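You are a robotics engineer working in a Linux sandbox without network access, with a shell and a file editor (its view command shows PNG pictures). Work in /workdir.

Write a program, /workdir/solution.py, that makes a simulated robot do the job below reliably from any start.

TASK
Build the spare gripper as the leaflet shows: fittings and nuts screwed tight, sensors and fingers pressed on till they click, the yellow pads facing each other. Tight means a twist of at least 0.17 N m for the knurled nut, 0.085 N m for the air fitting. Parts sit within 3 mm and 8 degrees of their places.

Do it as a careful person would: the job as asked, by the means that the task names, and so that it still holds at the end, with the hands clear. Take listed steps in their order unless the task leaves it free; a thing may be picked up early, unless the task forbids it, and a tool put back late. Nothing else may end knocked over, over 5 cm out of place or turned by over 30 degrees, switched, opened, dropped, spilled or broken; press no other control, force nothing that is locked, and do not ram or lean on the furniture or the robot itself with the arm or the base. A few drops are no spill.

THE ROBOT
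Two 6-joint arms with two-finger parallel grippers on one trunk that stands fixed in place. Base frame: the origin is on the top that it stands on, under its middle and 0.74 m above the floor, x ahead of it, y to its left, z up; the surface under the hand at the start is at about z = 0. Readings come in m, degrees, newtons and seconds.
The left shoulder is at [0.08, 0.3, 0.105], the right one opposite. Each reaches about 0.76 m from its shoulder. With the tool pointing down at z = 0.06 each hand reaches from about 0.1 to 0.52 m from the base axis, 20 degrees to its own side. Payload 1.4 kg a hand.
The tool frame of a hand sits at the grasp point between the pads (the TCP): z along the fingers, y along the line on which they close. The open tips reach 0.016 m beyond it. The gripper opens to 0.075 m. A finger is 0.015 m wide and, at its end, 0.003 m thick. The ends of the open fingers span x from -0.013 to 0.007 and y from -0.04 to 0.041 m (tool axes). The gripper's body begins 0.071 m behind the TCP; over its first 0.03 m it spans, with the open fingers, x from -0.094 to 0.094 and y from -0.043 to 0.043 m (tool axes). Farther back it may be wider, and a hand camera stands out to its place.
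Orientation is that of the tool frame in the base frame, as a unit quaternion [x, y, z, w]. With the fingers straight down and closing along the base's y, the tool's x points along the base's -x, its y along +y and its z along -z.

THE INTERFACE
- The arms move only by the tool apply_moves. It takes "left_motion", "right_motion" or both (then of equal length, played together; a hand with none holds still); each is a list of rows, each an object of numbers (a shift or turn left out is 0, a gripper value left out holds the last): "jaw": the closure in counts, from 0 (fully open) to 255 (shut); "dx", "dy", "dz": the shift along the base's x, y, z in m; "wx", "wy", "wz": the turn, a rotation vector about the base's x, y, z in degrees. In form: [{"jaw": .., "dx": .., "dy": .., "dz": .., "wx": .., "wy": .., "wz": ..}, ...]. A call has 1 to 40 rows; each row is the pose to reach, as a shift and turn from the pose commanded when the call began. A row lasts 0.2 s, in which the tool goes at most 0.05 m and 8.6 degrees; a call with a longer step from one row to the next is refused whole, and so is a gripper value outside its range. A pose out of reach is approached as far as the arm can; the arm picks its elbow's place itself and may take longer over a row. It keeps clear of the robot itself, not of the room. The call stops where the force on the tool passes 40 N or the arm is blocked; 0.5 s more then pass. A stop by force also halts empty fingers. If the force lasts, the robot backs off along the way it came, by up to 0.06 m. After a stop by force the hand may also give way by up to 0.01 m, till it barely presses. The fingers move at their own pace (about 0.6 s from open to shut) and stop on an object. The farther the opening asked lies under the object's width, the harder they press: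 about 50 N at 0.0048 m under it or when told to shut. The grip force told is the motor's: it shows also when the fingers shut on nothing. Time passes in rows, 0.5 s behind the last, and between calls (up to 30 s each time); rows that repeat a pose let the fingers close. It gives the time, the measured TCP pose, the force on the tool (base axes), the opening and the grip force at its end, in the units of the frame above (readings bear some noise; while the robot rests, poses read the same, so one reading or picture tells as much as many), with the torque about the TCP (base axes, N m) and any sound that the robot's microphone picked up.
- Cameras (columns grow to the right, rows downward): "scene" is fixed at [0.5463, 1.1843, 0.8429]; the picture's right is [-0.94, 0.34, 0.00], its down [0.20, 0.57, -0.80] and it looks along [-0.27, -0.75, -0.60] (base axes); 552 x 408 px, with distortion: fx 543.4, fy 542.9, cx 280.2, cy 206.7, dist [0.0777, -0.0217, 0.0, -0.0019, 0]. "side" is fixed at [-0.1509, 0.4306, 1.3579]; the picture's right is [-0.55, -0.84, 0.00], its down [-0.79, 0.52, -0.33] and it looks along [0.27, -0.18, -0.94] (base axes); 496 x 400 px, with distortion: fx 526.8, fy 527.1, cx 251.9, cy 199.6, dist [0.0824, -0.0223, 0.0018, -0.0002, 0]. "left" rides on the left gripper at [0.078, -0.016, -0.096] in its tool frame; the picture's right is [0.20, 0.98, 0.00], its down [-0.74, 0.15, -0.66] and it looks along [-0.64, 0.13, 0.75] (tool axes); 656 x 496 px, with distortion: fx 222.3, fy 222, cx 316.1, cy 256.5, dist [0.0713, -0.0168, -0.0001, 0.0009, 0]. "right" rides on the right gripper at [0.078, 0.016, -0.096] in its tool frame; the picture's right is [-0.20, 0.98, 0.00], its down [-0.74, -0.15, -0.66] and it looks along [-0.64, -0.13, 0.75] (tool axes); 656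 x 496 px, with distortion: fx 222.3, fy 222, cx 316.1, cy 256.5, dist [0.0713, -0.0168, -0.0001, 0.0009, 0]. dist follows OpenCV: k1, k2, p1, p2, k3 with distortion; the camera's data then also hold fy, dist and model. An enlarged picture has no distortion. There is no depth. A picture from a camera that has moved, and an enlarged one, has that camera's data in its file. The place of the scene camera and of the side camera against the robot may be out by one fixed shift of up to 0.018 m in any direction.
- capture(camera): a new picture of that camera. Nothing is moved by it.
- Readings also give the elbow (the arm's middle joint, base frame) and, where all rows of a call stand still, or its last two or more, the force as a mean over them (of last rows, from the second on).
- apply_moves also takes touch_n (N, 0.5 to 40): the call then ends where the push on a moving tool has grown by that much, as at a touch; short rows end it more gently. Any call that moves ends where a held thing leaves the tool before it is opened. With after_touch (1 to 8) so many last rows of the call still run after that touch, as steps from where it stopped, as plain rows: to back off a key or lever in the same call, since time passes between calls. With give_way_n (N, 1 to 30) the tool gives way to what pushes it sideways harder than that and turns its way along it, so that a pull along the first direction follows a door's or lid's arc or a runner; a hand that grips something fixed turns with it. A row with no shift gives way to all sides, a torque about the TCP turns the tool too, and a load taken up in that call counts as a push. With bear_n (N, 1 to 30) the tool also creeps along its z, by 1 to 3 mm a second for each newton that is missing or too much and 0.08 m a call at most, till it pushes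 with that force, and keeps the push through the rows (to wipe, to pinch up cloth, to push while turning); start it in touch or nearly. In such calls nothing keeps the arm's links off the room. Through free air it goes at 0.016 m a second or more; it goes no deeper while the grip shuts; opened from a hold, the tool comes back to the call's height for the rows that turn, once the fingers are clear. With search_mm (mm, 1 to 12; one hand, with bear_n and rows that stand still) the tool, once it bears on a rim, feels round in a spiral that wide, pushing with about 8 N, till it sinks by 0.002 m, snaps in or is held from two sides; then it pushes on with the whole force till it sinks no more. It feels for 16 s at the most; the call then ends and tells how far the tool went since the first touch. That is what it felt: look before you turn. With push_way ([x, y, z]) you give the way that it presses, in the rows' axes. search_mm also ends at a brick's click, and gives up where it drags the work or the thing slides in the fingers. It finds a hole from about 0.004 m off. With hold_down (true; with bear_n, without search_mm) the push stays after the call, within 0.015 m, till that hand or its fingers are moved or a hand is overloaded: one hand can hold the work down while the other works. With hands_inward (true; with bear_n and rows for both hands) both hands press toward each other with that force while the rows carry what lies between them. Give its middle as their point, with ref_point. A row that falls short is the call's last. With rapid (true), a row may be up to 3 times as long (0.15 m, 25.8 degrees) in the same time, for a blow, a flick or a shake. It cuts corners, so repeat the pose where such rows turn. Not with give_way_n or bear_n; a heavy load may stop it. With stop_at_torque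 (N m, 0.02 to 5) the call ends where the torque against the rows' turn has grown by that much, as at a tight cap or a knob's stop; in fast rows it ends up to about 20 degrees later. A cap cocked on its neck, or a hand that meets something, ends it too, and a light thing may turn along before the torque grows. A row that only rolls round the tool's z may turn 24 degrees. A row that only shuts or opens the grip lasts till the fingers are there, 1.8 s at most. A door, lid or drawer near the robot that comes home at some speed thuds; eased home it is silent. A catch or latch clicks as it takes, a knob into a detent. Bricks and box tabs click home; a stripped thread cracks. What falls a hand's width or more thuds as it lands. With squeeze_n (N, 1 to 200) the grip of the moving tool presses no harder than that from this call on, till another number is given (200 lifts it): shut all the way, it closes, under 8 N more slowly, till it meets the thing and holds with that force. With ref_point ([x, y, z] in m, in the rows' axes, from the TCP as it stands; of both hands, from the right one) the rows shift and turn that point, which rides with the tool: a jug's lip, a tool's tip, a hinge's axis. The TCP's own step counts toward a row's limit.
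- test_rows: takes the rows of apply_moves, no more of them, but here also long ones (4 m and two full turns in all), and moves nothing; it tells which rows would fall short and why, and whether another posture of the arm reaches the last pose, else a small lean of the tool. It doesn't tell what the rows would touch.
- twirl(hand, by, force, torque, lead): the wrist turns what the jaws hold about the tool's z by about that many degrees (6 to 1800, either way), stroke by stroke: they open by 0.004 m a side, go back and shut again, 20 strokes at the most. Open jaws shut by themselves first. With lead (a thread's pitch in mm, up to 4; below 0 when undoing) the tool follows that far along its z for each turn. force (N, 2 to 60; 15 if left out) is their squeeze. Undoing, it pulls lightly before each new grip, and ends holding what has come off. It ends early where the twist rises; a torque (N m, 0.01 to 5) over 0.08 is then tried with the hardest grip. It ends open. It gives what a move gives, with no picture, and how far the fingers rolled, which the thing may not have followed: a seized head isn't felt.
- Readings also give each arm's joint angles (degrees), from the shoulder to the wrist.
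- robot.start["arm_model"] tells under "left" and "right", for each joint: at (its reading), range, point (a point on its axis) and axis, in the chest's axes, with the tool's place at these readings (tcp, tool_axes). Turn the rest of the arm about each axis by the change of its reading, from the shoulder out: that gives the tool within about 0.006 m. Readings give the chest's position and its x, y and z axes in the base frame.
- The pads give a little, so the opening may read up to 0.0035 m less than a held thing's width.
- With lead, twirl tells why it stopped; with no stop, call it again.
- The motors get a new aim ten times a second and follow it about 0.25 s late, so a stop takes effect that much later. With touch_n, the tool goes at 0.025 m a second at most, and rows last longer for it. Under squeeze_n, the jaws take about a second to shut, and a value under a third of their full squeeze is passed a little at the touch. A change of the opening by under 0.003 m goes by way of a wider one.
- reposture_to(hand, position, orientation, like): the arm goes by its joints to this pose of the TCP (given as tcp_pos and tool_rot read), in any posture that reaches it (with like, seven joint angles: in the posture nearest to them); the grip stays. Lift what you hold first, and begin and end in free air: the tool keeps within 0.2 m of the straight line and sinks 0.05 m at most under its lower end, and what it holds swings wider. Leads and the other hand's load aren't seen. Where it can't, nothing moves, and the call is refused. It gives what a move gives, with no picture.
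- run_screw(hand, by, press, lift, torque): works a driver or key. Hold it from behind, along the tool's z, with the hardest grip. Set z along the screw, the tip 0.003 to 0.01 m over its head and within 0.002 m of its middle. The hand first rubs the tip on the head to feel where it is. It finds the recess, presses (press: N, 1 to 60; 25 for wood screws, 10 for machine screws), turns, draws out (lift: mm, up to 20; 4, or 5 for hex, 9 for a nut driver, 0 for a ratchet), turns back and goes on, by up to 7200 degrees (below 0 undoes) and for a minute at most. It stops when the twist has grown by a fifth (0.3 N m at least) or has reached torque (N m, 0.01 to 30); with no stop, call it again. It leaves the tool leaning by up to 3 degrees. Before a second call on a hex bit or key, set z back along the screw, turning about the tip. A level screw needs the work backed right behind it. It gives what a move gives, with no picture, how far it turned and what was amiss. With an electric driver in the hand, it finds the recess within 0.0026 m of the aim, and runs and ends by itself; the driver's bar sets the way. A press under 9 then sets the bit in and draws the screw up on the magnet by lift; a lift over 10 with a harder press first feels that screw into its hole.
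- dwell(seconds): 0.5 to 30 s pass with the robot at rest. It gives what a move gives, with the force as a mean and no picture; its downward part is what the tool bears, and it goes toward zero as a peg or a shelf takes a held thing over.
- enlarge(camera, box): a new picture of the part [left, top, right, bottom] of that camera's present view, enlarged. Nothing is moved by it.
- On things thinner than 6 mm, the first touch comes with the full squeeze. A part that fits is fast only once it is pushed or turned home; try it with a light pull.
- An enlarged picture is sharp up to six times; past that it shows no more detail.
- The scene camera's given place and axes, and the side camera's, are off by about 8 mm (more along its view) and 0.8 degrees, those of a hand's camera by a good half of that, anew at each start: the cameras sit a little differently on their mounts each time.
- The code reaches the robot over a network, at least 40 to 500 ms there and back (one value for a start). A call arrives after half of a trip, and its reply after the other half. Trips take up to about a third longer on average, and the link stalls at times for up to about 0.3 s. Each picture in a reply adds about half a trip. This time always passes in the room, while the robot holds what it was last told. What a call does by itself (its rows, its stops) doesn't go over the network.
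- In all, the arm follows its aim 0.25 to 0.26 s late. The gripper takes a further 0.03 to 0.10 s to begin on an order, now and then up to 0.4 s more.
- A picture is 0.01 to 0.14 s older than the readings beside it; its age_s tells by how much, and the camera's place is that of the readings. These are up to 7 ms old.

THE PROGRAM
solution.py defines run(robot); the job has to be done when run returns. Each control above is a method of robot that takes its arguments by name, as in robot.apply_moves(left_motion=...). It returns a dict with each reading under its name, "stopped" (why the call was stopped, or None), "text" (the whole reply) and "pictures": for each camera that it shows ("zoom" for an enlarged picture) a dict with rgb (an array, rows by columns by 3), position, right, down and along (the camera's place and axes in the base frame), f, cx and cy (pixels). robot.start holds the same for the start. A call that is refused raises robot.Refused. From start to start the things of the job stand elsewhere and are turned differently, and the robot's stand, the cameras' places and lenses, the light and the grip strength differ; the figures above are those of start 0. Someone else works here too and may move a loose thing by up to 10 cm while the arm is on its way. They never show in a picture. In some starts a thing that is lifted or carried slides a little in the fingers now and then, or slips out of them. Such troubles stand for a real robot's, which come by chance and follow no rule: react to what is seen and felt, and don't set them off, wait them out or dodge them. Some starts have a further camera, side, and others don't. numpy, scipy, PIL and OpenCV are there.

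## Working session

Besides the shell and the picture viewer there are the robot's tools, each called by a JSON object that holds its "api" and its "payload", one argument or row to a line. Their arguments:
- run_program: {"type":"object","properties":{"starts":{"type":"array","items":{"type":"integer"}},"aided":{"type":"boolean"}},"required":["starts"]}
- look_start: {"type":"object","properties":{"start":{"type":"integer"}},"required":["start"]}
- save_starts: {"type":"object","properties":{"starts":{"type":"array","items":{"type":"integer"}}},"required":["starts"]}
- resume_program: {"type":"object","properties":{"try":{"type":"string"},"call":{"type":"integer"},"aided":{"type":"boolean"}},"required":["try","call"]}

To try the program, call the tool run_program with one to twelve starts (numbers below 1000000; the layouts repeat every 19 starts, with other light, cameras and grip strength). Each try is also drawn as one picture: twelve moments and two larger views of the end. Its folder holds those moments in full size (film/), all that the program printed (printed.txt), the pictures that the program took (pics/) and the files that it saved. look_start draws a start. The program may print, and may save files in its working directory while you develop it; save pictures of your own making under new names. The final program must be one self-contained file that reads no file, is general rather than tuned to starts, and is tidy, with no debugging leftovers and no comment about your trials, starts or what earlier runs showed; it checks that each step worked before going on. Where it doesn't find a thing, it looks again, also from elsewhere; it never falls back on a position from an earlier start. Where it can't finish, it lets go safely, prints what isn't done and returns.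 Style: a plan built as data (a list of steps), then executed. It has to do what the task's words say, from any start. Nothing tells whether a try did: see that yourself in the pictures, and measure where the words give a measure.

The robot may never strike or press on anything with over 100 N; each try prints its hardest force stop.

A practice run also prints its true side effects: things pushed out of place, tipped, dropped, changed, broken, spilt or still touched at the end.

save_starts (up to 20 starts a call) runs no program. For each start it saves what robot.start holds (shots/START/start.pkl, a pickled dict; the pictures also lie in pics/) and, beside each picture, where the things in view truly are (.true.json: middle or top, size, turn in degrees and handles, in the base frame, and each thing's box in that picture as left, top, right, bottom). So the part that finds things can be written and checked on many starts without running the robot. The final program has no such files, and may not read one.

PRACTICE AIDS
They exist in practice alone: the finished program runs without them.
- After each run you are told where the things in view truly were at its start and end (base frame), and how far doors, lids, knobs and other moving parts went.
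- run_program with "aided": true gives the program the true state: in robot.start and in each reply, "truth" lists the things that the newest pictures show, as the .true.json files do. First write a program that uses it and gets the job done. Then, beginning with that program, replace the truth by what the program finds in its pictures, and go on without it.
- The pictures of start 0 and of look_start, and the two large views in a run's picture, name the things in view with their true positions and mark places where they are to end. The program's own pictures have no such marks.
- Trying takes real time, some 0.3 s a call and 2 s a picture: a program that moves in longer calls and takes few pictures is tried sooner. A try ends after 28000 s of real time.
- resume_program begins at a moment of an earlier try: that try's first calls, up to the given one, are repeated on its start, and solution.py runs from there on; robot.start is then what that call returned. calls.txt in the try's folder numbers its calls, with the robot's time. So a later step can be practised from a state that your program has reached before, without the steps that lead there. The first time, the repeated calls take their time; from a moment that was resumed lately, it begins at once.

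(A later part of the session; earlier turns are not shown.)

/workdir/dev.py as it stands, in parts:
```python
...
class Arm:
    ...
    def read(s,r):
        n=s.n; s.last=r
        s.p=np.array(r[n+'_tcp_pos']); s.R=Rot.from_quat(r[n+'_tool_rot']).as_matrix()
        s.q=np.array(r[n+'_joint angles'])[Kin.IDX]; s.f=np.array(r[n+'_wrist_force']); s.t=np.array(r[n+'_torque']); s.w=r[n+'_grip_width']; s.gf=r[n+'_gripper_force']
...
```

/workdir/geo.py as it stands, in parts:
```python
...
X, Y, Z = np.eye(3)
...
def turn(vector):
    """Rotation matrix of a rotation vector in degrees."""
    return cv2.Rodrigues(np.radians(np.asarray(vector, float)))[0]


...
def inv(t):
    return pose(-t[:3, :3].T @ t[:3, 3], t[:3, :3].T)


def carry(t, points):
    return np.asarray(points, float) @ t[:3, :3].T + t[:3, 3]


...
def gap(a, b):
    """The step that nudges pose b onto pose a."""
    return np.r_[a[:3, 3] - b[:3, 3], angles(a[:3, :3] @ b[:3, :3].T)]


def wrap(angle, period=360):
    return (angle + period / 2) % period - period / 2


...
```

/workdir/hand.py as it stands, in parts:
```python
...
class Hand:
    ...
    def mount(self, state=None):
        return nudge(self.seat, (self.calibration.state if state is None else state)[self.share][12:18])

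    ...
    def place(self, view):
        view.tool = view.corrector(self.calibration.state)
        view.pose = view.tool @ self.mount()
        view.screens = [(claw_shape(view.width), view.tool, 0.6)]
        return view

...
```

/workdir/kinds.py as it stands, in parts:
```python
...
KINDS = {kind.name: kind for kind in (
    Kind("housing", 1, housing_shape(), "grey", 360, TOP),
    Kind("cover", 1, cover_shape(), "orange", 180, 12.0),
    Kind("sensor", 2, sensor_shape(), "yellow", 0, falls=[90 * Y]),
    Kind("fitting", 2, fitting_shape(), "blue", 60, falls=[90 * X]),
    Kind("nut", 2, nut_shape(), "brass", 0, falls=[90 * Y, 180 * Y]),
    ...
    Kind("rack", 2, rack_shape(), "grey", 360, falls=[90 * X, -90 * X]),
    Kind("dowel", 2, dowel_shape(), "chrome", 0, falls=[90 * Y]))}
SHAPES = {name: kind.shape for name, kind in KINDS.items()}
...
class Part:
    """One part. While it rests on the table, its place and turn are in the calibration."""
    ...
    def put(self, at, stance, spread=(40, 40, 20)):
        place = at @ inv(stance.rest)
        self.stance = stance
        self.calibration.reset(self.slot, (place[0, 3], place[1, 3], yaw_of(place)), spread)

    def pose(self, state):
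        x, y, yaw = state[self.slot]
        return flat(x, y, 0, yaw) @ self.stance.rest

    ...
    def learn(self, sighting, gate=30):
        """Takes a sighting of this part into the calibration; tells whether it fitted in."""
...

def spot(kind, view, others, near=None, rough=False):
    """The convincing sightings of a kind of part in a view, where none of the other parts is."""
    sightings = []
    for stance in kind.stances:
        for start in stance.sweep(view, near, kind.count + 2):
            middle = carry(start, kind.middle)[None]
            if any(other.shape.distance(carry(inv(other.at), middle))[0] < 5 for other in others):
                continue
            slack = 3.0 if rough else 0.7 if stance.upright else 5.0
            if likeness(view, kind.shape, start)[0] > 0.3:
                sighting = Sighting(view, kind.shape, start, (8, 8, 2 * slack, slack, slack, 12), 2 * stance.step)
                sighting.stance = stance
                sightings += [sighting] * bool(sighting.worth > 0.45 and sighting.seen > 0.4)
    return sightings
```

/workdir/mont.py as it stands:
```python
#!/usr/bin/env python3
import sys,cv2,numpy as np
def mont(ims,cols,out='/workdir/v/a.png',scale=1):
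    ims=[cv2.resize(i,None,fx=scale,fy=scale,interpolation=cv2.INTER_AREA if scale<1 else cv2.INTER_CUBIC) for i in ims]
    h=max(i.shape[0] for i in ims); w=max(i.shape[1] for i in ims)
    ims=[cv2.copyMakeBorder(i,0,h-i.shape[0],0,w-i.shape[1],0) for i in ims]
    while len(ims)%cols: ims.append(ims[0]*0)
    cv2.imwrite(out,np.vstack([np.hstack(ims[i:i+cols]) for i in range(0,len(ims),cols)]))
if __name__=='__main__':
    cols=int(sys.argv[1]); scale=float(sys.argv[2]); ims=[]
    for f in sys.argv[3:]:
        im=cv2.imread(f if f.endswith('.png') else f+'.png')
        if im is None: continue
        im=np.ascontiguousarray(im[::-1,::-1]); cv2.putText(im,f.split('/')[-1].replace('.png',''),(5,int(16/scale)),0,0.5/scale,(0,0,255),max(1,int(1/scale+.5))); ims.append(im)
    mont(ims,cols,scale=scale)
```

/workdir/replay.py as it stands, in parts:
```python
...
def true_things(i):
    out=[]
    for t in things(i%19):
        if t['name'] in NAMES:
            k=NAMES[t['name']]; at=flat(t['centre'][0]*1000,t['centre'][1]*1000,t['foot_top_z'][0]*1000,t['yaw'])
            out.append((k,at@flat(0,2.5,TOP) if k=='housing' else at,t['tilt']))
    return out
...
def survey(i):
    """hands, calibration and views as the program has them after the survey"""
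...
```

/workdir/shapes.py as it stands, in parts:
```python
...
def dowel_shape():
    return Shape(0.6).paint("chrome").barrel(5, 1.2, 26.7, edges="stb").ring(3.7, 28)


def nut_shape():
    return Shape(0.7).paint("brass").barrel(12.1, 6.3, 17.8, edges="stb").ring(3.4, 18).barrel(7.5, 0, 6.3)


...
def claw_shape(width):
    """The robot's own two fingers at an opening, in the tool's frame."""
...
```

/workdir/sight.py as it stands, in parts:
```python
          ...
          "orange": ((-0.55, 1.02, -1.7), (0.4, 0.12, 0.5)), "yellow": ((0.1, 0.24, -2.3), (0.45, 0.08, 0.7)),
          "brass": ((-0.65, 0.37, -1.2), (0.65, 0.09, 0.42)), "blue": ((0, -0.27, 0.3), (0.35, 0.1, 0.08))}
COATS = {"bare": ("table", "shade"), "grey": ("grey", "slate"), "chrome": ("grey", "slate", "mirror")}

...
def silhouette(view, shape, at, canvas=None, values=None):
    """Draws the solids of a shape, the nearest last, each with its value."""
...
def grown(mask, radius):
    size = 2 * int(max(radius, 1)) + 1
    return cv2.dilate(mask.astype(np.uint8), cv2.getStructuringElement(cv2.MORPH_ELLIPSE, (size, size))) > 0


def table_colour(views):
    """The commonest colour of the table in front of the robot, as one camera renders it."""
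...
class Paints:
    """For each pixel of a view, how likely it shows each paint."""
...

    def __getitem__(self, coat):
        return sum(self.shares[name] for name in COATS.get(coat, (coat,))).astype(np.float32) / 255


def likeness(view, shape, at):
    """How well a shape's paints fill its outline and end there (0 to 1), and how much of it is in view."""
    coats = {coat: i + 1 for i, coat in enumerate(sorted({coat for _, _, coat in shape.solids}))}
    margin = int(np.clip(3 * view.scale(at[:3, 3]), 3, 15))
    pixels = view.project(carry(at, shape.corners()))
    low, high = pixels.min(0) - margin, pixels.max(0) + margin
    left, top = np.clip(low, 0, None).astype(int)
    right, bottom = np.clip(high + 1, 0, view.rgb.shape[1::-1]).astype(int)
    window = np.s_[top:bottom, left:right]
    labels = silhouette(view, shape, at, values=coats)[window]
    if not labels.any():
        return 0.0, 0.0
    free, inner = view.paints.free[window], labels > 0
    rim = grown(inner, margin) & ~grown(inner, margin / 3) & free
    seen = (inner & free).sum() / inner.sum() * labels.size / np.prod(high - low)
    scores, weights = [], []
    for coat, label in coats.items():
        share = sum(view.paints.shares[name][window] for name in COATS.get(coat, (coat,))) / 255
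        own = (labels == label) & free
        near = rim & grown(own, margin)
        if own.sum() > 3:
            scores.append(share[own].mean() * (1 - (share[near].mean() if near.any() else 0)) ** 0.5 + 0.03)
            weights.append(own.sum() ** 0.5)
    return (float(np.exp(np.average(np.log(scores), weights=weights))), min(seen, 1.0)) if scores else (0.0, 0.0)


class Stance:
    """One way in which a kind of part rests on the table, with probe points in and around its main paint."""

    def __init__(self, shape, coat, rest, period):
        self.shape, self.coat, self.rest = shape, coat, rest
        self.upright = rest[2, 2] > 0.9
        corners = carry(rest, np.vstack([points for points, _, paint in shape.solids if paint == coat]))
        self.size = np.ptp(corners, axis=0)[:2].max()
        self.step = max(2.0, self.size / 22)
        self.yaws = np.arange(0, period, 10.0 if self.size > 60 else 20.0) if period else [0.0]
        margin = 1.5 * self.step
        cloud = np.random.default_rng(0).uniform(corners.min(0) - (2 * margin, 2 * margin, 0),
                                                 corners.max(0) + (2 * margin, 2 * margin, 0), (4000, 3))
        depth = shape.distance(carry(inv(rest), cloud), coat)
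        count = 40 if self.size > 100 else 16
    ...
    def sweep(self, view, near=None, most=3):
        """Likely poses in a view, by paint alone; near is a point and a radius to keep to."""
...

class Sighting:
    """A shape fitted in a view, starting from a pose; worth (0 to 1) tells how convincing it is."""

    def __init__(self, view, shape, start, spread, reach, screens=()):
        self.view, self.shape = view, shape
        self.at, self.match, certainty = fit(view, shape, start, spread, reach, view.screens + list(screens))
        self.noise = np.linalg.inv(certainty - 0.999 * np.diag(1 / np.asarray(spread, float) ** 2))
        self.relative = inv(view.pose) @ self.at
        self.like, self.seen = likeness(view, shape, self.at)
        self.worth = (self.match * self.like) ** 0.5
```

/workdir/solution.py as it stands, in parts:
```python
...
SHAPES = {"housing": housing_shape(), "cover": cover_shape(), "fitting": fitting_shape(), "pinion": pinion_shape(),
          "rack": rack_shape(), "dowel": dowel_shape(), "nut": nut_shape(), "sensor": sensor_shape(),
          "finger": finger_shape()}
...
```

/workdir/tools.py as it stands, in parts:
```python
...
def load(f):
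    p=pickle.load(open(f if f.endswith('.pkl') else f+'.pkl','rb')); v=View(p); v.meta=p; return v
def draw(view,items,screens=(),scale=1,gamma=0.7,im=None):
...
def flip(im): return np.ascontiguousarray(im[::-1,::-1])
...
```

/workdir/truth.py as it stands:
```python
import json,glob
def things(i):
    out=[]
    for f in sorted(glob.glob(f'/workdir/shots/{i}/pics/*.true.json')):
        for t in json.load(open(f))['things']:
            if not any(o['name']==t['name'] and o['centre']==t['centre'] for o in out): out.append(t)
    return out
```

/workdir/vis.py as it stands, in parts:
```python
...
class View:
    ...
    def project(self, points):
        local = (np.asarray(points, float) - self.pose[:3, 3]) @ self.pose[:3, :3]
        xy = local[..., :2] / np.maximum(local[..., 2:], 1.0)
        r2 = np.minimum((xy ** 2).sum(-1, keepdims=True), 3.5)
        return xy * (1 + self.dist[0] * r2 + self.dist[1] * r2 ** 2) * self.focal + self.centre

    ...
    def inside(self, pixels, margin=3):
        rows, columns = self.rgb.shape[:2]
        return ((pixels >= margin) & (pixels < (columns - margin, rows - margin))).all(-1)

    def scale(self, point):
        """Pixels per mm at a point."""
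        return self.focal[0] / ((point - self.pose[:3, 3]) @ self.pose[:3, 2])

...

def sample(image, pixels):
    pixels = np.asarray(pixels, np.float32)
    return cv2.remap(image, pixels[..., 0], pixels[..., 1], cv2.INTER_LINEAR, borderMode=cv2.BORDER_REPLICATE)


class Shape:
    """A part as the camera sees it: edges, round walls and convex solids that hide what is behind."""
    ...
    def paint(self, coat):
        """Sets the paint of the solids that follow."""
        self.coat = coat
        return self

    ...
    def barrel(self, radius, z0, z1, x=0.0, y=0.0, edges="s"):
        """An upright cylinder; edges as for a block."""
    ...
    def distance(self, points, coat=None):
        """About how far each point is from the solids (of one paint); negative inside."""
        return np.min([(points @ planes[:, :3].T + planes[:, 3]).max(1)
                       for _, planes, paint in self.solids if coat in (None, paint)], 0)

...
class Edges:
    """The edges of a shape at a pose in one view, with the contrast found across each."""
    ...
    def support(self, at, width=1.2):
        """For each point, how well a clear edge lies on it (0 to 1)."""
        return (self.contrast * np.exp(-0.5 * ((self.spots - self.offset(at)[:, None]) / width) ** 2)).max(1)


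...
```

```bash
cd /workdir && cat > t11.py <<'E'
from replay import *
import sys,time
ims=[]; kind=KINDS['housing']
for i,js in [(6,(1,7,8,9,13)),(2,(1,3,9))]:
    hands,cal,views=survey(i); T=true_things(i)
    for h in hands.values(): h.table=table_colour([v for v in views if v.hand is h])
    for j in js:
        v=views[j]; v.hand.place(v); v.paints=Paints(v,v.hand.table); t=time.time(); st=kind.stances[0].sweep(v,None,3); t=time.time()-t
        H=[a for k,a,_ in T if k=='housing'][0]; S=[Sighting(v,kind.shape,a,(8,8,6,3,3,12),15) for a in st]
        print(i,j,round(t,2),[(gap(a,H)[[0,1,5]].round(0),round(s.match,2),round(s.like,2),round(s.seen,2)) for a,s in zip(st,S)])
        ims.append(flip(draw(v,[(kind.shape,s.at) for s in S[:2]],v.screens)))
mont(ims,4,scale=.55)
E
OMP_NUM_THREADS=1 python3 t11.py | sed 's/array//g;s/np.float64//g'
```

```text
6 1 0.14 [(([55., 40., 12.]), 0.19, 0.21, (0.92)), (([ 235.,  133., -118.]), 0.22, 0.39, (0.77)), (([  6.,  -7., 172.]), 0.37, 0.3, (0.45))]
6 7 0.45 [(([  6.,   2., 172.]), 0.23, 0.49, (0.56)), (([306., -44., 112.]), 0.26, 0.35, (0.91)), (([ 325., -148.,   12.]), 0.29, 0.31, 1.0)]
6 8 0.38 [(([-17.,  -7., 172.]), 0.63, 0.35, (0.7)), (([  2., -12.,   2.]), 0.31, 0.73, (0.76)), (([309., -62.,  42.]), 0.29, 0.33, 1.0)]
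6 9 0.24 [(([-529.,  246., -158.]), 0.17, 0.59, (0.48)), (([-471.,  269.,   82.]), 0.2, 0.38, (0.83)), (([-399.,  176.,  122.]), 0.2, 0.33, (0.78))]
6 13 0.25 [(([28., -9.,  2.]), 0.22, 0.37, (0.75)), (([ 196., -100.,  -38.]), 0.25, 0.39, (0.83)), (([198., -60.,  62.]), 0.22, 0.45, (0.59))]
2 1 0.33 [(([ 3., -5., -3.]), 0.77, 0.91, (0.38)), (([ 384.,  100., -123.]), 0.28, 0.31, (0.95)), (([298., 196., -63.]), 0.25, 0.2, (0.98))]
2 3 0.16 [(([ 15., -10., 177.]), 0.32, 0.51, (0.71)), (([ 269.,   15., -173.]), 0.33, 0.34, (0.85)), (([215., -27.,  -3.]), 0.25, 0.19, (0.99))]
2 9 0.21 [(([ 2., -2., -3.]), 0.78, 0.67, (0.94)), (([ 19., -10., 157.]), 0.2, 0.31, (0.93)), (([   5.,   13., -103.]), 0.16, 0.45, (0.91))]
```

View /workdir/v/a.png

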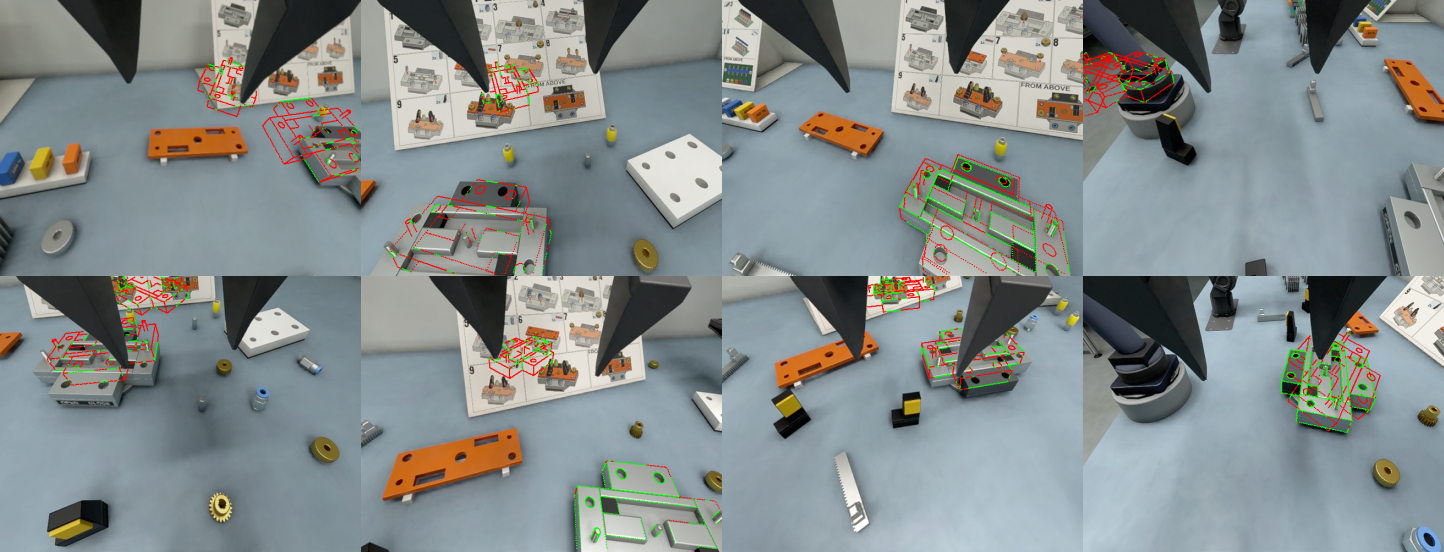

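```bash
cd /workdir && cat > t12.py <<'E'
from replay import *
import sys,time
pal=dict(table=(200,170,140),shade=(150,120,100),grey=(200,200,200),slate=(90,90,90),mirror=(255,0,255),black=(0,0,0),orange=(0,120,255),yellow=(0,255,255),brass=(0,130,130),blue=(255,60,0))
rows={k:[] for k in sys.argv[1].split(',')}
for i in map(int,sys.argv[2:]):
    hands,cal,views=survey(i); T=true_things(i); R=pickle.load(open(f'v/res{i}.pk','rb'))
    for h in hands.values(): h.table=table_colour([v for v in views if v.hand is h])
    for v,r in zip(views,R):
        if not r or r['match']<.55: continue
        v.tool=r['pose']@inv(v.hand.mount()); v.pose=r['pose']; v.screens=[(claw_shape(75),v.tool,.6)]; v.paints=Paints(v,v.hand.table)
        for k,at,tilt in T:
            if k in rows and tilt==0 and v.inside(v.project(at[:3,3]),30) and v.scale(at[:3,3])>1.5:
                s=Sighting(v,SHAPES[k],at,(2,2,1,.3,.3,3),2)
                if s.seen>.9: rows[k].append((v.scale(at[:3,3]),v,s))
ims=[]
for k,r in rows.items():
    r.sort(key=lambda a:-a[0]); print(k,len(r),np.percentile([s.match for _,_,s in r],(10,50,90)),np.percentile([s.like for _,_,s in r],(10,50,90)))
    for sc,v,s in r[:4]:
        c=v.project(carry(s.at,KINDS[k].middle)); w=sc*(46 if k in('rack','finger') else 30); z=110/w
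        M=np.array([[-z,0,110+z*c[0]],[0,-z,110+z*c[1]]]); im=cv2.warpAffine((255*(v.rgb[:,:,::-1]/255.)**.6).astype(np.uint8),M,(220,220),flags=cv2.INTER_CUBIC); e=Edges(v,s.shape,s.at,4,v.screens)
        for p,q in zip(e.pixels@M[:,:2].T+M[:,2],e.support(s.at)): cv2.circle(im,tuple(p.round().astype(int)),0,(0,255,0) if q>.4 else (0,0,255))
        P=v.paints; pm=sum(P.shares[k][...,None]/255*np.array(c) for k,c in pal.items()); pm=pm+(1-sum(P.shares.values())/255)[...,None]*np.array((0,160,0))
        ims+=[im,cv2.warpAffine(pm.astype(np.uint8),M,(220,220))[:,35:185]]
ims=[np.hstack(ims[i:i+2]) for i in range(0,len(ims),2)]
mont(ims,4)
E
OMP_NUM_THREADS=1 python3 t12.py finger,rack,sensor,fitting,dowel 2 6 15 17 13 4
```

```text
finger 10 [0.72 0.85 0.89] [0.24 0.47 0.66]
rack 8 [0.58 0.66 0.69] [0.57 0.71 0.84]
sensor 6 [0.59 0.65 0.71] [0.53 0.56 0.63]
fitting 3 [0.61 0.66 0.69] [0.5  0.56 0.64]
dowel 6 [0.45 0.58 0.64] [0.45 0.48 0.6 ]
```

View /workdir/v/a.png

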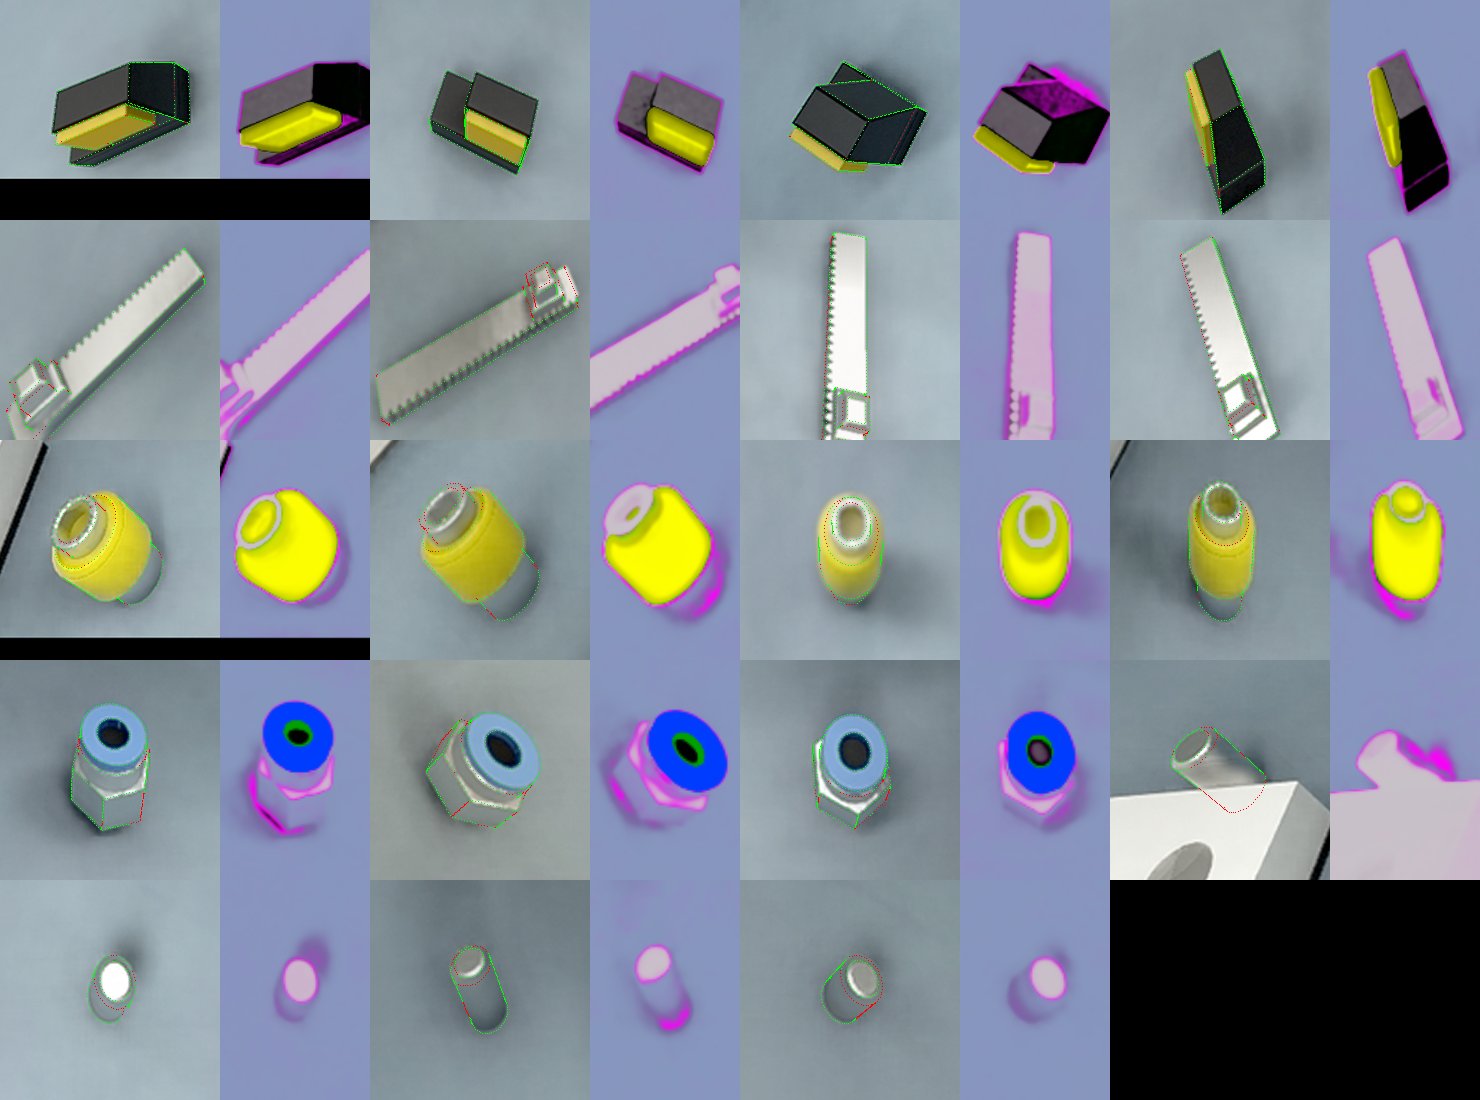

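```bash
cd /workdir && python3 - <<'E'
s=open('shapes.py').read()
s=s.replace('''    return Shape(0.6).paint("chrome").barrel(5, 1.2, 26.7, edges="stb").ring(3.7, 28)''','''    s = Shape(0.6).paint("chrome").barrel(5, 1.2, 26.7, edges="stb").barrel(3.7, 0, 1.2, edges="")
    return s.paint("grey").barrel(4.2, 26.2, 27.9, edges="").ring(3.7, 28)''')
s=s.replace('.ring(3.4, 18).barrel(7.5, 0, 6.3)','.ring(3.4, 18).barrel(7.5, 0, 6.3, edges="sb")')
open('shapes.py','w').write(s)

s=open('sight.py').read()
s=s.replace('''"blue": ((0, -0.27, 0.3), (0.35, 0.1, 0.08))}''','''"blue": ((0, -0.27, 0.3), (0.35, 0.1, 0.08)),
          "coal": ((-1.5, 0.08, -0.06), (0.35, 0.07, 0.07))}''')
s=s.replace('''COATS = {"bare": ("table", "shade"), "grey": ("grey", "slate"), "chrome": ("grey", "slate", "mirror")}''','''COATS = {"bare": ("table", "shade"), "grey": ("grey", "slate"), "slate": ("slate", "coal"),
         "black": ("black", "coal", "slate"), "chrome": ()}''')
s=s.replace('''    def __getitem__(self, coat):
        return sum(self.shares[name] for name in COATS.get(coat, (coat,))).astype(np.float32) / 255
''','''    def share(self, coat, window=np.s_[:]):
        return sum(self.shares[name][window] for name in COATS.get(coat, (coat,))).astype(np.float32) / 255
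''')
a=s.index("def likeness"); b=s.index("class Sighting")
s=s[:a]+'''def likeness(view, shape, at):
    """How well a shape's paints fill its outline, with bare table around (0 to 1), and how much of it is in view."""
    corners = carry(at, shape.corners())
    if ((corners - view.pose[:3, 3]) @ view.pose[:3, 2]).min() < 30:
        return 0.0, 0.0
    coats = {coat: i + 1 for i, coat in enumerate(sorted({coat for _, _, coat in shape.solids}))}
    margin, pixels = int(np.clip(4 * view.scale(at[:3, 3]), 4, 18)), view.project(corners)
    low, high = pixels.min(0) - margin, pixels.max(0) + margin
    (left, top), (right, bottom) = np.clip([low, high + 1], 0, view.rgb.shape[1::-1]).astype(int)
    if min(right - left, bottom - top) < margin:
        return 0.0, 0.0
    window = np.s_[top:bottom, left:right]
    labels, free = silhouette(view, shape, at, values=coats)[window], view.paints.free[window]
    rim = grown(labels, margin) & ~grown(labels, margin / 2) & free
    owns = {coat: (labels == label) & free for coat, label in coats.items() if coat != "chrome"}
    fills = [(view.paints.share(coat, window)[own].mean(), own.sum() ** 0.5) for coat, own in owns.items() if own.any()]
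    if not fills or not rim.any():
        return 0.0, 0.0
    shares, weights = np.array(fills).T
    around = view.paints.share("bare", window)[rim].mean()
    seen = free[labels > 0].mean() * min(labels.size / np.prod(high - low), 1)
    return np.exp(np.average(np.log(shares + 0.03), weights=weights)) * (0.25 + 0.75 * around), seen


class Stance:
    """One way in which a kind of part rests on the table, with probe points in and around its main paint."""

    def __init__(self, shape, coat, rest, period):
        self.shape, self.coat, self.rest = shape, coat, rest
        self.upright = rest[2, 2] > 0.9
        corners = carry(rest, np.vstack([points for points, _, paint in shape.solids if paint == coat]))
        self.size = np.ptp(corners, axis=0)[:2].max()
        self.step = max(2.0, self.size / 28)
        self.yaws = np.arange(0, period, 6.0 if self.size > 100 else 10.0 if self.size > 50 else 15.0) if period else Z[:1]
        margin = max(1.5 * self.step, 3.5)
        cloud = np.random.default_rng(0).uniform(corners.min(0) - (2 * margin, 2 * margin, 0),
                                                 corners.max(0) + (2 * margin, 2 * margin, 0), (4000, 3))
        depth = shape.distance(carry(inv(rest), cloud), coat)
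        self.count = 48 if self.size > 100 else 24 if self.size > 30 else 12
        inner, outer = cloud[depth < -0.5][:self.count], cloud[(depth > margin) & (depth < 2 * margin)][:self.count]
        self.anchor = inner.mean(0)
        self.probes = np.r_[inner, outer] - self.anchor

    def sweep(self, views, area, most):
        """Likely poses in an area (x, x, y, y), by paint alone."""
        keys = [np.dstack([cv2.blur(view.paints.share(self.coat), (2, 2)), view.paints.free]).astype(np.float32)
                * view.paints.free[..., None] for view in views]

        def mean_paint(points, split):
            """The mean share of the paint at the points up to split and after it."""
            total = np.zeros(points.shape[:2] + (2,), np.float32)
            for view, key in zip(views, keys):
                depth = (points[:, 0] - view.pose[:3, 3]) @ view.pose[:3, 2]
                near = np.flatnonzero((depth > 60) & (depth < 520))
                near = near[view.inside(view.project(points[near, 0]), -20 * self.step)]
                for first in range(0, len(near), 30000):
                    rows = near[first:first + 30000]
                    total[rows] += sample(key, view.project(points[rows])) * np.float32(250 / depth[rows, None, None])
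            return [(part[..., 0].mean(1) + 0.03) / (part[..., 1].mean(1) + 0.1) for part in np.split(total, [split], 1)]

        seeds = np.mgrid[area[0]:area[1]:self.step, area[2]:area[3]:self.step, :1].reshape(3, -1).T + Z * self.anchor[2]
        seeds = seeds[mean_paint(seeds[:, None] + [(0, 0, 0), (0, 0, 0)], 1)[0] > (0.5 if self.size < 100 else 0.31)]
        ring = np.array([turn(Z * a) @ X * (self.size / 2 + 4) for a in range(0, 360, 45)])
        seeds = seeds[mean_paint(seeds[:, None] + np.r_[[(0, 0, 0)], ring], 1)[1] < 0.6]
        scores = np.zeros((len(self.yaws), len(seeds)))
        for j, yaw in enumerate(self.yaws):
            inner, outer = mean_paint(seeds[:, None] + self.probes @ turn(Z * yaw).T, self.count)
            scores[j] = inner - 0.8 * outer
        poses = []
        while len(seeds) and len(poses) < most and scores.max() > 0.25:
            j, i = np.unravel_index(scores.argmax(), scores.shape)
            poses.append(pose(seeds[i], turn(Z * self.yaws[j])) @ pose(-self.anchor) @ self.rest)
            same = np.abs(wrap(self.yaws - self.yaws[j])) < 60
            scores[np.ix_(same, np.linalg.norm(seeds - seeds[i], axis=1) < 0.6 * self.size + 5)] = 0
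        return poses


'''+s[b:]
open('sight.py','w').write(s)

s=open('kinds.py').read()
s=s.replace('dowel_shape(), "chrome"','dowel_shape(), "grey"')
s=s[:s.index("def spot(")]+'''class Candidate:
    """A guess at a resting part, judged in every view that shows it."""

    def __init__(self, kind, stance, at, views):
        self.kind, self.stance, self.at = kind, stance, at
        shown = [(view, *likeness(view, kind.shape, at)) for view in views
                 if view.inside(view.project(self.middle), -40) and 0 < view.scale(self.middle) / view.focal[0] * 520 > 1]
        self.views = [view for view, _, seen in shown if seen > 0.3]
        self.worth = self.mean([(view, like, seen) for view, like, seen in shown if seen > 0.3])

    @property
    def middle(self):
        return carry(self.at, self.kind.middle)

    def mean(self, scores):
        weights = [seen ** 2 * min(view.scale(self.middle), 2.0) for view, _, seen in scores]
        return (np.dot(weights, [score for _, score, _ in scores]) + 0.06) / (sum(weights) + 0.2)

    def judge(self, slack=1.0):
        """Fits the edges in each view; slack widens the play that the cameras' poses are given."""
        tilt = slack * 0.5 if self.stance.upright else 4.0
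        spread, self.sightings = (4 * slack, 4 * slack, 1.5 * slack, tilt, tilt, 10), []
        for reach in (2 * self.stance.step, self.stance.step):
            self.sightings = [Sighting(view, self.kind.shape, self.at, spread, reach) for view in self.views]
            self.sightings.sort(key=lambda sighting: -sighting.worth * sighting.seen)
            self.at = self.sightings[0].at
        self.worth = self.mean([(s.view, s.worth, s.seen) for s in self.sightings]) - 0.04 * (not self.stance.upright)
        return self

    def clashes(self, at, kind):
        return min(kind.shape.distance(carry(inv(at), self.middle[None]))[0],
                   self.kind.shape.distance(carry(inv(self.at) @ at, kind.middle[None]))[0]) < 4


def spot(kind, stances, views, area, others, slack=1.0):
    """The likeliest candidates for a kind of part where none of the other parts is, the best first."""
    found = [Candidate(kind, stance, at, views) for stance in stances for at in stance.sweep(views, area, 12)]
    found = [c for c in found if c.worth > 0.32 and not any(c.clashes(part.at, part.kind) for part in others)]
    found.sort(key=lambda candidate: -candidate.worth)
    return sorted((c.judge(slack) for c in found[:kind.count + 2 + len(stances)]), key=lambda c: -c.worth)
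'''
open('kinds.py','w').write(s)
s=open('vis.py').read()
s=s.replace("cv2.INTER_LINEAR, borderMode=cv2.BORDER_REPLICATE)","cv2.INTER_LINEAR, borderMode=border)").replace("def sample(image, pixels):","def sample(image, pixels, border=cv2.BORDER_REPLICATE):")
open('vis.py','w').write(s)
s=open('sight.py').read()
s=s.replace("total[rows] += sample(key, view.project(points[rows])) * np.float32(250 / depth[rows, None, None])","paint = sample(key, view.project(points[rows]), cv2.BORDER_CONSTANT)\n                    total[rows] += paint * np.float32(250 / depth[rows, None, None])")
open('sight.py','w').write(s)
E
cat > t10.py <<'E'
from replay import *
import sys,time
AREA=(-40,640,-640,640)
for i in map(int,sys.argv[1:]):
    hands,cal,views=survey(i); T=true_things(i)
    for h in hands.values():
        h.table=table_colour([v for v in views if v.hand is h])
    for v in views: v.hand.place(v); v.paints=Paints(v,v.hand.table)
    parts=[]; print('START',i)
    dist=lambda kind,m:min(np.linalg.norm(carry(a,kind.middle)[:2]-m[:2]) for k,a,_ in T if k==kind.name)
    for name in('cover','sensor','nut','fitting'):
        kind=KINDS[name]; t=time.time(); out=[]; n=0
        S=sorted((c for v in views for c in spot(kind,kind.stances[:1],[v.hand.place(v)],AREA,parts,3.0) if c.worth>.55),key=lambda c:-c.worth); mine=[]
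        for c in S:
            s=c.sightings[0]; at=s.view.hand.place(s.view).pose@s.relative; d=dist(kind,at[:3,3])
            for p in sorted(mine,key=lambda p:np.linalg.norm(p.at[:2,3]-at[:2,3])):
                if s.view not in p.views and p.learn(s,20): p.views.append(s.view); out.append(f'{c.worth:.2f}+{mine.index(p)}'); break
            else:
                if len(mine)<kind.count and c.worth>.6: p=Part(kind,cal); p.put(at,c.stance); p.learn(s); p.views=[s.view]; mine.append(p); out.append(f'{c.worth:.2f}NEW(d{d:.0f})')
                else: out.append(f'{c.worth:.2f}x(d{d:.0f})')
        parts+=mine; print(f'{name:8s}{time.time()-t:4.1f}s',*out)
    print('err',[int(dist(p.kind,p.at[:3,3])) for p in parts],flush=True)
    for v in views: v.hand.place(v)
    for kind in KINDS.values():
      for st in (kind.stances[:1],kind.stances[1:]):
        t=time.time(); C=spot(kind,st,views,AREA,[])
        print(f'{kind.name:8s}{time.time()-t:4.1f}s',*[f"[s{kind.stances.index(c.stance)} {c.worth:.2f} n{len(c.views)} d{dist(kind,c.middle):.0f}]" for c in C[:4]],end=' || ')
      print()
E
export OMP_NUM_THREADS=1; python3 t10.py 2 6 > v/a.txt 2>&1 & python3 t10.py 15 17 > v/b.txt 2>&1; wait; cat v/a.txt v/b.txt
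```

```text
START 2
cover    1.5s 0.71NEW(d3) 0.69+0 0.58+0
sensor   1.7s 0.73NEW(d9) 0.72+0 0.70NEW(d7) 0.69+1 0.66+1 0.66x(d10) 0.63+0 0.57+0 0.56x(d13)
nut      1.8s 0.73NEW(d3) 0.71+0 0.70+0 0.68NEW(d6) 0.67+1 0.63+1 0.63x(d11) 0.63+1 0.62x(d166) 0.62+0 0.61x(d144) 0.60+0 0.58x(d160) 0.58x(d170)
fitting  1.3s 0.73NEW(d7) 0.71+0 0.65NEW(d6) 0.63+1 0.60+1 0.59x(d5)
err [1, 3, 1, 1, 3, 3, 2]
housing 15.3s [s0 0.59 n5 d2] [s0 0.24 n4 d12] || housing  0.0s || 
cover    1.7s [s0 0.71 n6 d1] || cover    0.0s || 
sensor   0.7s [s0 0.72 n5 d4] [s0 0.72 n3 d4] || sensor   1.2s [s1 0.29 n5 d3] [s1 0.29 n5 d4] [s1 0.26 n5 d12] [s1 0.25 n5 d14] || 
fitting  0.8s [s0 0.70 n4 d3] [s0 0.67 n4 d1] || fitting  1.2s [s1 0.30 n3 d7] [s1 0.28 n3 d21] [s1 0.27 n2 d18] [s1 0.26 n3 d14] || 
nut      0.9s [s0 0.73 n6 d2] [s0 0.71 n4 d5] [s0 0.49 n8 d120] || nut      2.2s [s2 0.63 n4 d9] [s1 0.60 n4 d6] [s1 0.59 n4 d4] [s1 0.57 n6 d5] || 
pinion   0.9s [s0 0.66 n8 d7] [s0 0.49 n6 d118] [s0 0.45 n4 d265] || pinion   1.2s [s1 0.56 n4 d269] [s1 0.53 n4 d264] [s1 0.43 n8 d4] [s1 0.39 n8 d7] || 
finger   3.2s [s0 0.61 n5 d4] [s0 0.31 n1 d172] [s0 0.28 n1 d381] || finger  13.2s [s3 0.32 n1 d167] [s1 0.30 n1 d489] [s2 0.30 n1 d538] [s1 0.29 n1 d560] || 
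rack    13.3s [s0 0.65 n5 d1] [s0 0.54 n5 d1] [s0 0.43 n6 d180] [s0 0.39 n6 d594] || rack    22.3s [s2 0.47 n4 d11] [s1 0.47 n4 d11] [s2 0.44 n5 d13] [s1 0.41 n5 d13] || 
dowel    1.0s [s0 0.38 n1 d599] [s0 0.35 n1 d396] [s0 0.32 n1 d79] [s0 0.29 n1 d591] || dowel    2.7s [s1 0.38 n7 d431] [s1 0.35 n4 d534] [s1 0.34 n1 d97] [s1 0.32 n5 d538] || 
START 6
cover    2.0s 0.65NEW(d11) 0.59+0 0.59+0
sensor   1.7s 0.72NEW(d8) 0.70NEW(d24) 0.68+0 0.68+0 0.67+1 0.64+1 0.59+0 0.59+0 0.58+0
nut      1.2s 0.74NEW(d4) 0.70+0 0.69NEW(d9) 0.68+0 0.68+1 0.66+0
fitting  0.9s 0.65NEW(d7) 0.61+0
err [1, 3, 3, 1, 0, 1]
housing 16.5s [s0 0.24 n6 d33] [s0 0.22 n4 d311] || housing  0.0s || 
cover    2.0s [s0 0.65 n8 d3] [s0 0.26 n6 d78] || cover    0.0s || 
sensor   0.8s [s0 0.67 n3 d10] [s0 0.67 n7 d7] || sensor   1.4s [s1 0.32 n3 d19] [s1 0.30 n6 d18] [s1 0.29 n3 d19] [s1 0.27 n3 d15] || 
fitting  0.9s [s0 0.62 n3 d4] || fitting  0.9s [s1 0.55 n2 d1] [s1 0.27 n2 d34] [s1 0.19 n3 d38] || 
nut      0.8s [s0 0.73 n3 d3] [s0 0.72 n5 d3] [s0 0.43 n2 d132] || nut      2.2s [s1 0.56 n3 d1] [s1 0.56 n5 d1] [s1 0.55 n5 d7] [s1 0.53 n3 d7] || 
pinion   0.9s [s0 0.67 n2 d1] [s0 0.47 n3 d133] [s0 0.40 n5 d179] || pinion   1.9s [s1 0.44 n3 d134] [s1 0.44 n5 d180] [s1 0.44 n5 d172] [s1 0.43 n3 d129] || 
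finger   3.1s [s0 0.70 n4 d2] [s0 0.35 n1 d280] [s0 0.29 n1 d86] || finger  12.5s [s2 0.34 n1 d112] [s1 0.33 n1 d202] [s1 0.33 n1 d142] [s1 0.31 n1 d305] || 
rack    12.2s [s0 0.58 n5 d1] [s0 0.56 n5 d2] [s0 0.38 n1 d303] [s0 0.33 n1 d250] || rack    23.4s [s2 0.43 n5 d9] [s1 0.42 n5 d12] [s1 0.40 n3 d410] [s2 0.37 n4 d462] || 
dowel    1.1s [s0 0.60 n4 d2] [s0 0.37 n1 d725] [s0 0.30 n1 d338] [s0 0.28 n1 d621] || dowel    3.3s [s1 0.42 n4 d130] [s1 0.41 n1 d620] [s1 0.30 n1 d191] [s1 0.29 n2 d339] || 
START 15
cover    1.9s 0.74NEW(d16) 0.73+0 0.64+0 0.60+0
sensor   1.7s 0.69NEW(d27) 0.68+0 0.68NEW(d27) 0.68x(d21) 0.67x(d19) 0.62+0 0.61+0 0.56x(d17)
nut      1.5s 0.68NEW(d10) 0.67+0 0.66+0 0.63+0 0.62NEW(d10) 0.62+1 0.62+0 0.61x(d18) 0.58+0
fitting  1.3s 0.66NEW(d3) 0.66+0 0.62NEW(d4) 0.59+0 0.58+0
err [0, 1, 3, 4, 2, 1, 5]
housing 16.5s [s0 0.57 n6 d1] [s0 0.24 n6 d13] [s0 0.23 n6 d20] || housing  0.0s || 
cover    1.4s [s0 0.72 n5 d1] || cover    0.0s || 
sensor   0.8s [s0 0.54 n5 d9] [s0 0.37 n5 d8] || sensor   1.3s [s1 0.27 n5 d14] [s1 0.25 n5 d15] [s1 0.23 n5 d15] [s1 0.21 n5 d10] || 
fitting  0.8s [s0 0.64 n4 d0] [s0 0.51 n4 d5] || fitting  1.2s [s1 0.22 n4 d27] [s1 0.20 n4 d22] [s1 0.20 n4 d27] [s1 0.17 n4 d12] || 
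nut      0.8s [s0 0.69 n6 d5] [s0 0.59 n3 d6] [s0 0.46 n4 d178] || nut      2.1s [s1 0.61 n6 d6] [s2 0.61 n5 d10] [s1 0.57 n6 d4] [s1 0.54 n6 d6] || 
pinion   1.0s [s0 0.52 n4 d8] [s0 0.43 n6 d185] [s0 0.37 n3 d355] || pinion   1.3s [s1 0.48 n5 d189] [s1 0.47 n6 d185] [s1 0.44 n6 d185] [s1 0.42 n4 d1] || 
finger   3.2s [s0 0.62 n5 d1] [s0 0.31 n1 d393] || finger  13.2s [s1 0.30 n1 d483] [s1 0.30 n4 d17] [s1 0.28 n5 d14] [s1 0.27 n4 d9] || 
rack    13.1s [s0 0.61 n5 d0] [s0 0.56 n6 d3] [s0 0.41 n6 d180] [s0 0.31 n2 d248] || rack    22.1s [s1 0.43 n6 d13] [s2 0.37 n5 d115] [s1 0.37 n5 d11] [s1 0.35 n7 d13] || 
dowel    1.2s [s0 0.65 n7 d5] [s0 0.63 n3 d2] [s0 0.30 n1 d503] [s0 0.27 n1 d119] || dowel    2.7s [s1 0.33 n5 d307] [s1 0.32 n1 d135] [s1 0.30 n1 d147] [s1 0.24 n4 d313] || 
START 17
cover    1.8s 0.65NEW(d6) 0.62+0
sensor   1.1s 0.66NEW(d25) 0.63NEW(d26) 0.63+1 0.63+1 0.61+1 0.61x(d21) 0.58+0 0.57x(d13)
nut      1.5s 0.73NEW(d6) 0.70+0 0.69+0 0.68NEW(d4) 0.68+1 0.67+0 0.67+0 0.64+1 0.63+1 0.59+0
fitting  1.4s 0.62NEW(d6) 0.61NEW(d8) 0.58+0 0.58x(d7) 0.57+0
err [3, 1, 3, 3, 3, 1, 4]
housing 15.8s [s0 0.56 n4 d5] || housing  0.0s || 
cover    1.4s [s0 0.64 n4 d3] || cover    0.0s || 
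sensor   0.8s [s0 0.68 n3 d1] [s0 0.66 n4 d4] || sensor   1.0s [s1 0.28 n4 d5] [s1 0.25 n4 d7] [s1 0.21 n4 d7] [s1 0.21 n4 d10] || 
fitting  0.9s [s0 0.60 n6 d4] [s0 0.48 n8 d6] || fitting  0.6s || 
nut      0.8s [s0 0.71 n6 d4] [s0 0.67 n5 d5] [s0 0.44 n6 d88] || nut      2.9s [s1 0.54 n6 d4] [s1 0.53 n6 d7] [s1 0.52 n6 d4] [s1 0.47 n6 d87] || 
pinion   1.1s [s0 0.64 n6 d5] [s0 0.41 n5 d235] [s0 0.37 n6 d104] || pinion   1.4s [s1 0.47 n6 d7] [s1 0.44 n5 d239] [s1 0.42 n5 d238] [s1 0.41 n6 d90] || 
finger   2.7s [s0 0.61 n3 d7] [s0 0.56 n3 d3] [s0 0.34 n1 d215] [s0 0.26 n3 d28] || finger  11.8s [s1 0.48 n3 d24] [s1 0.40 n3 d20] [s3 0.35 n1 d228] [s4 0.30 n2 d65] || 
rack    12.3s [s0 0.62 n3 d4] [s0 0.47 n4 d4] [s0 0.34 n1 d133] [s0 0.31 n1 d108] || rack    24.1s [s1 0.43 n3 d17] [s2 0.37 n6 d209] [s2 0.37 n3 d8] [s2 0.28 n5 d271] || 
dowel    1.4s [s0 0.62 n6 d4] [s0 0.45 n4 d605] [s0 0.34 n1 d222] [s0 0.22 n1 d233] || dowel    3.2s [s1 0.48 n1 d333] [s1 0.38 n4 d419] [s1 0.30 n6 d290] [s1 0.28 n4 d392] || 
```

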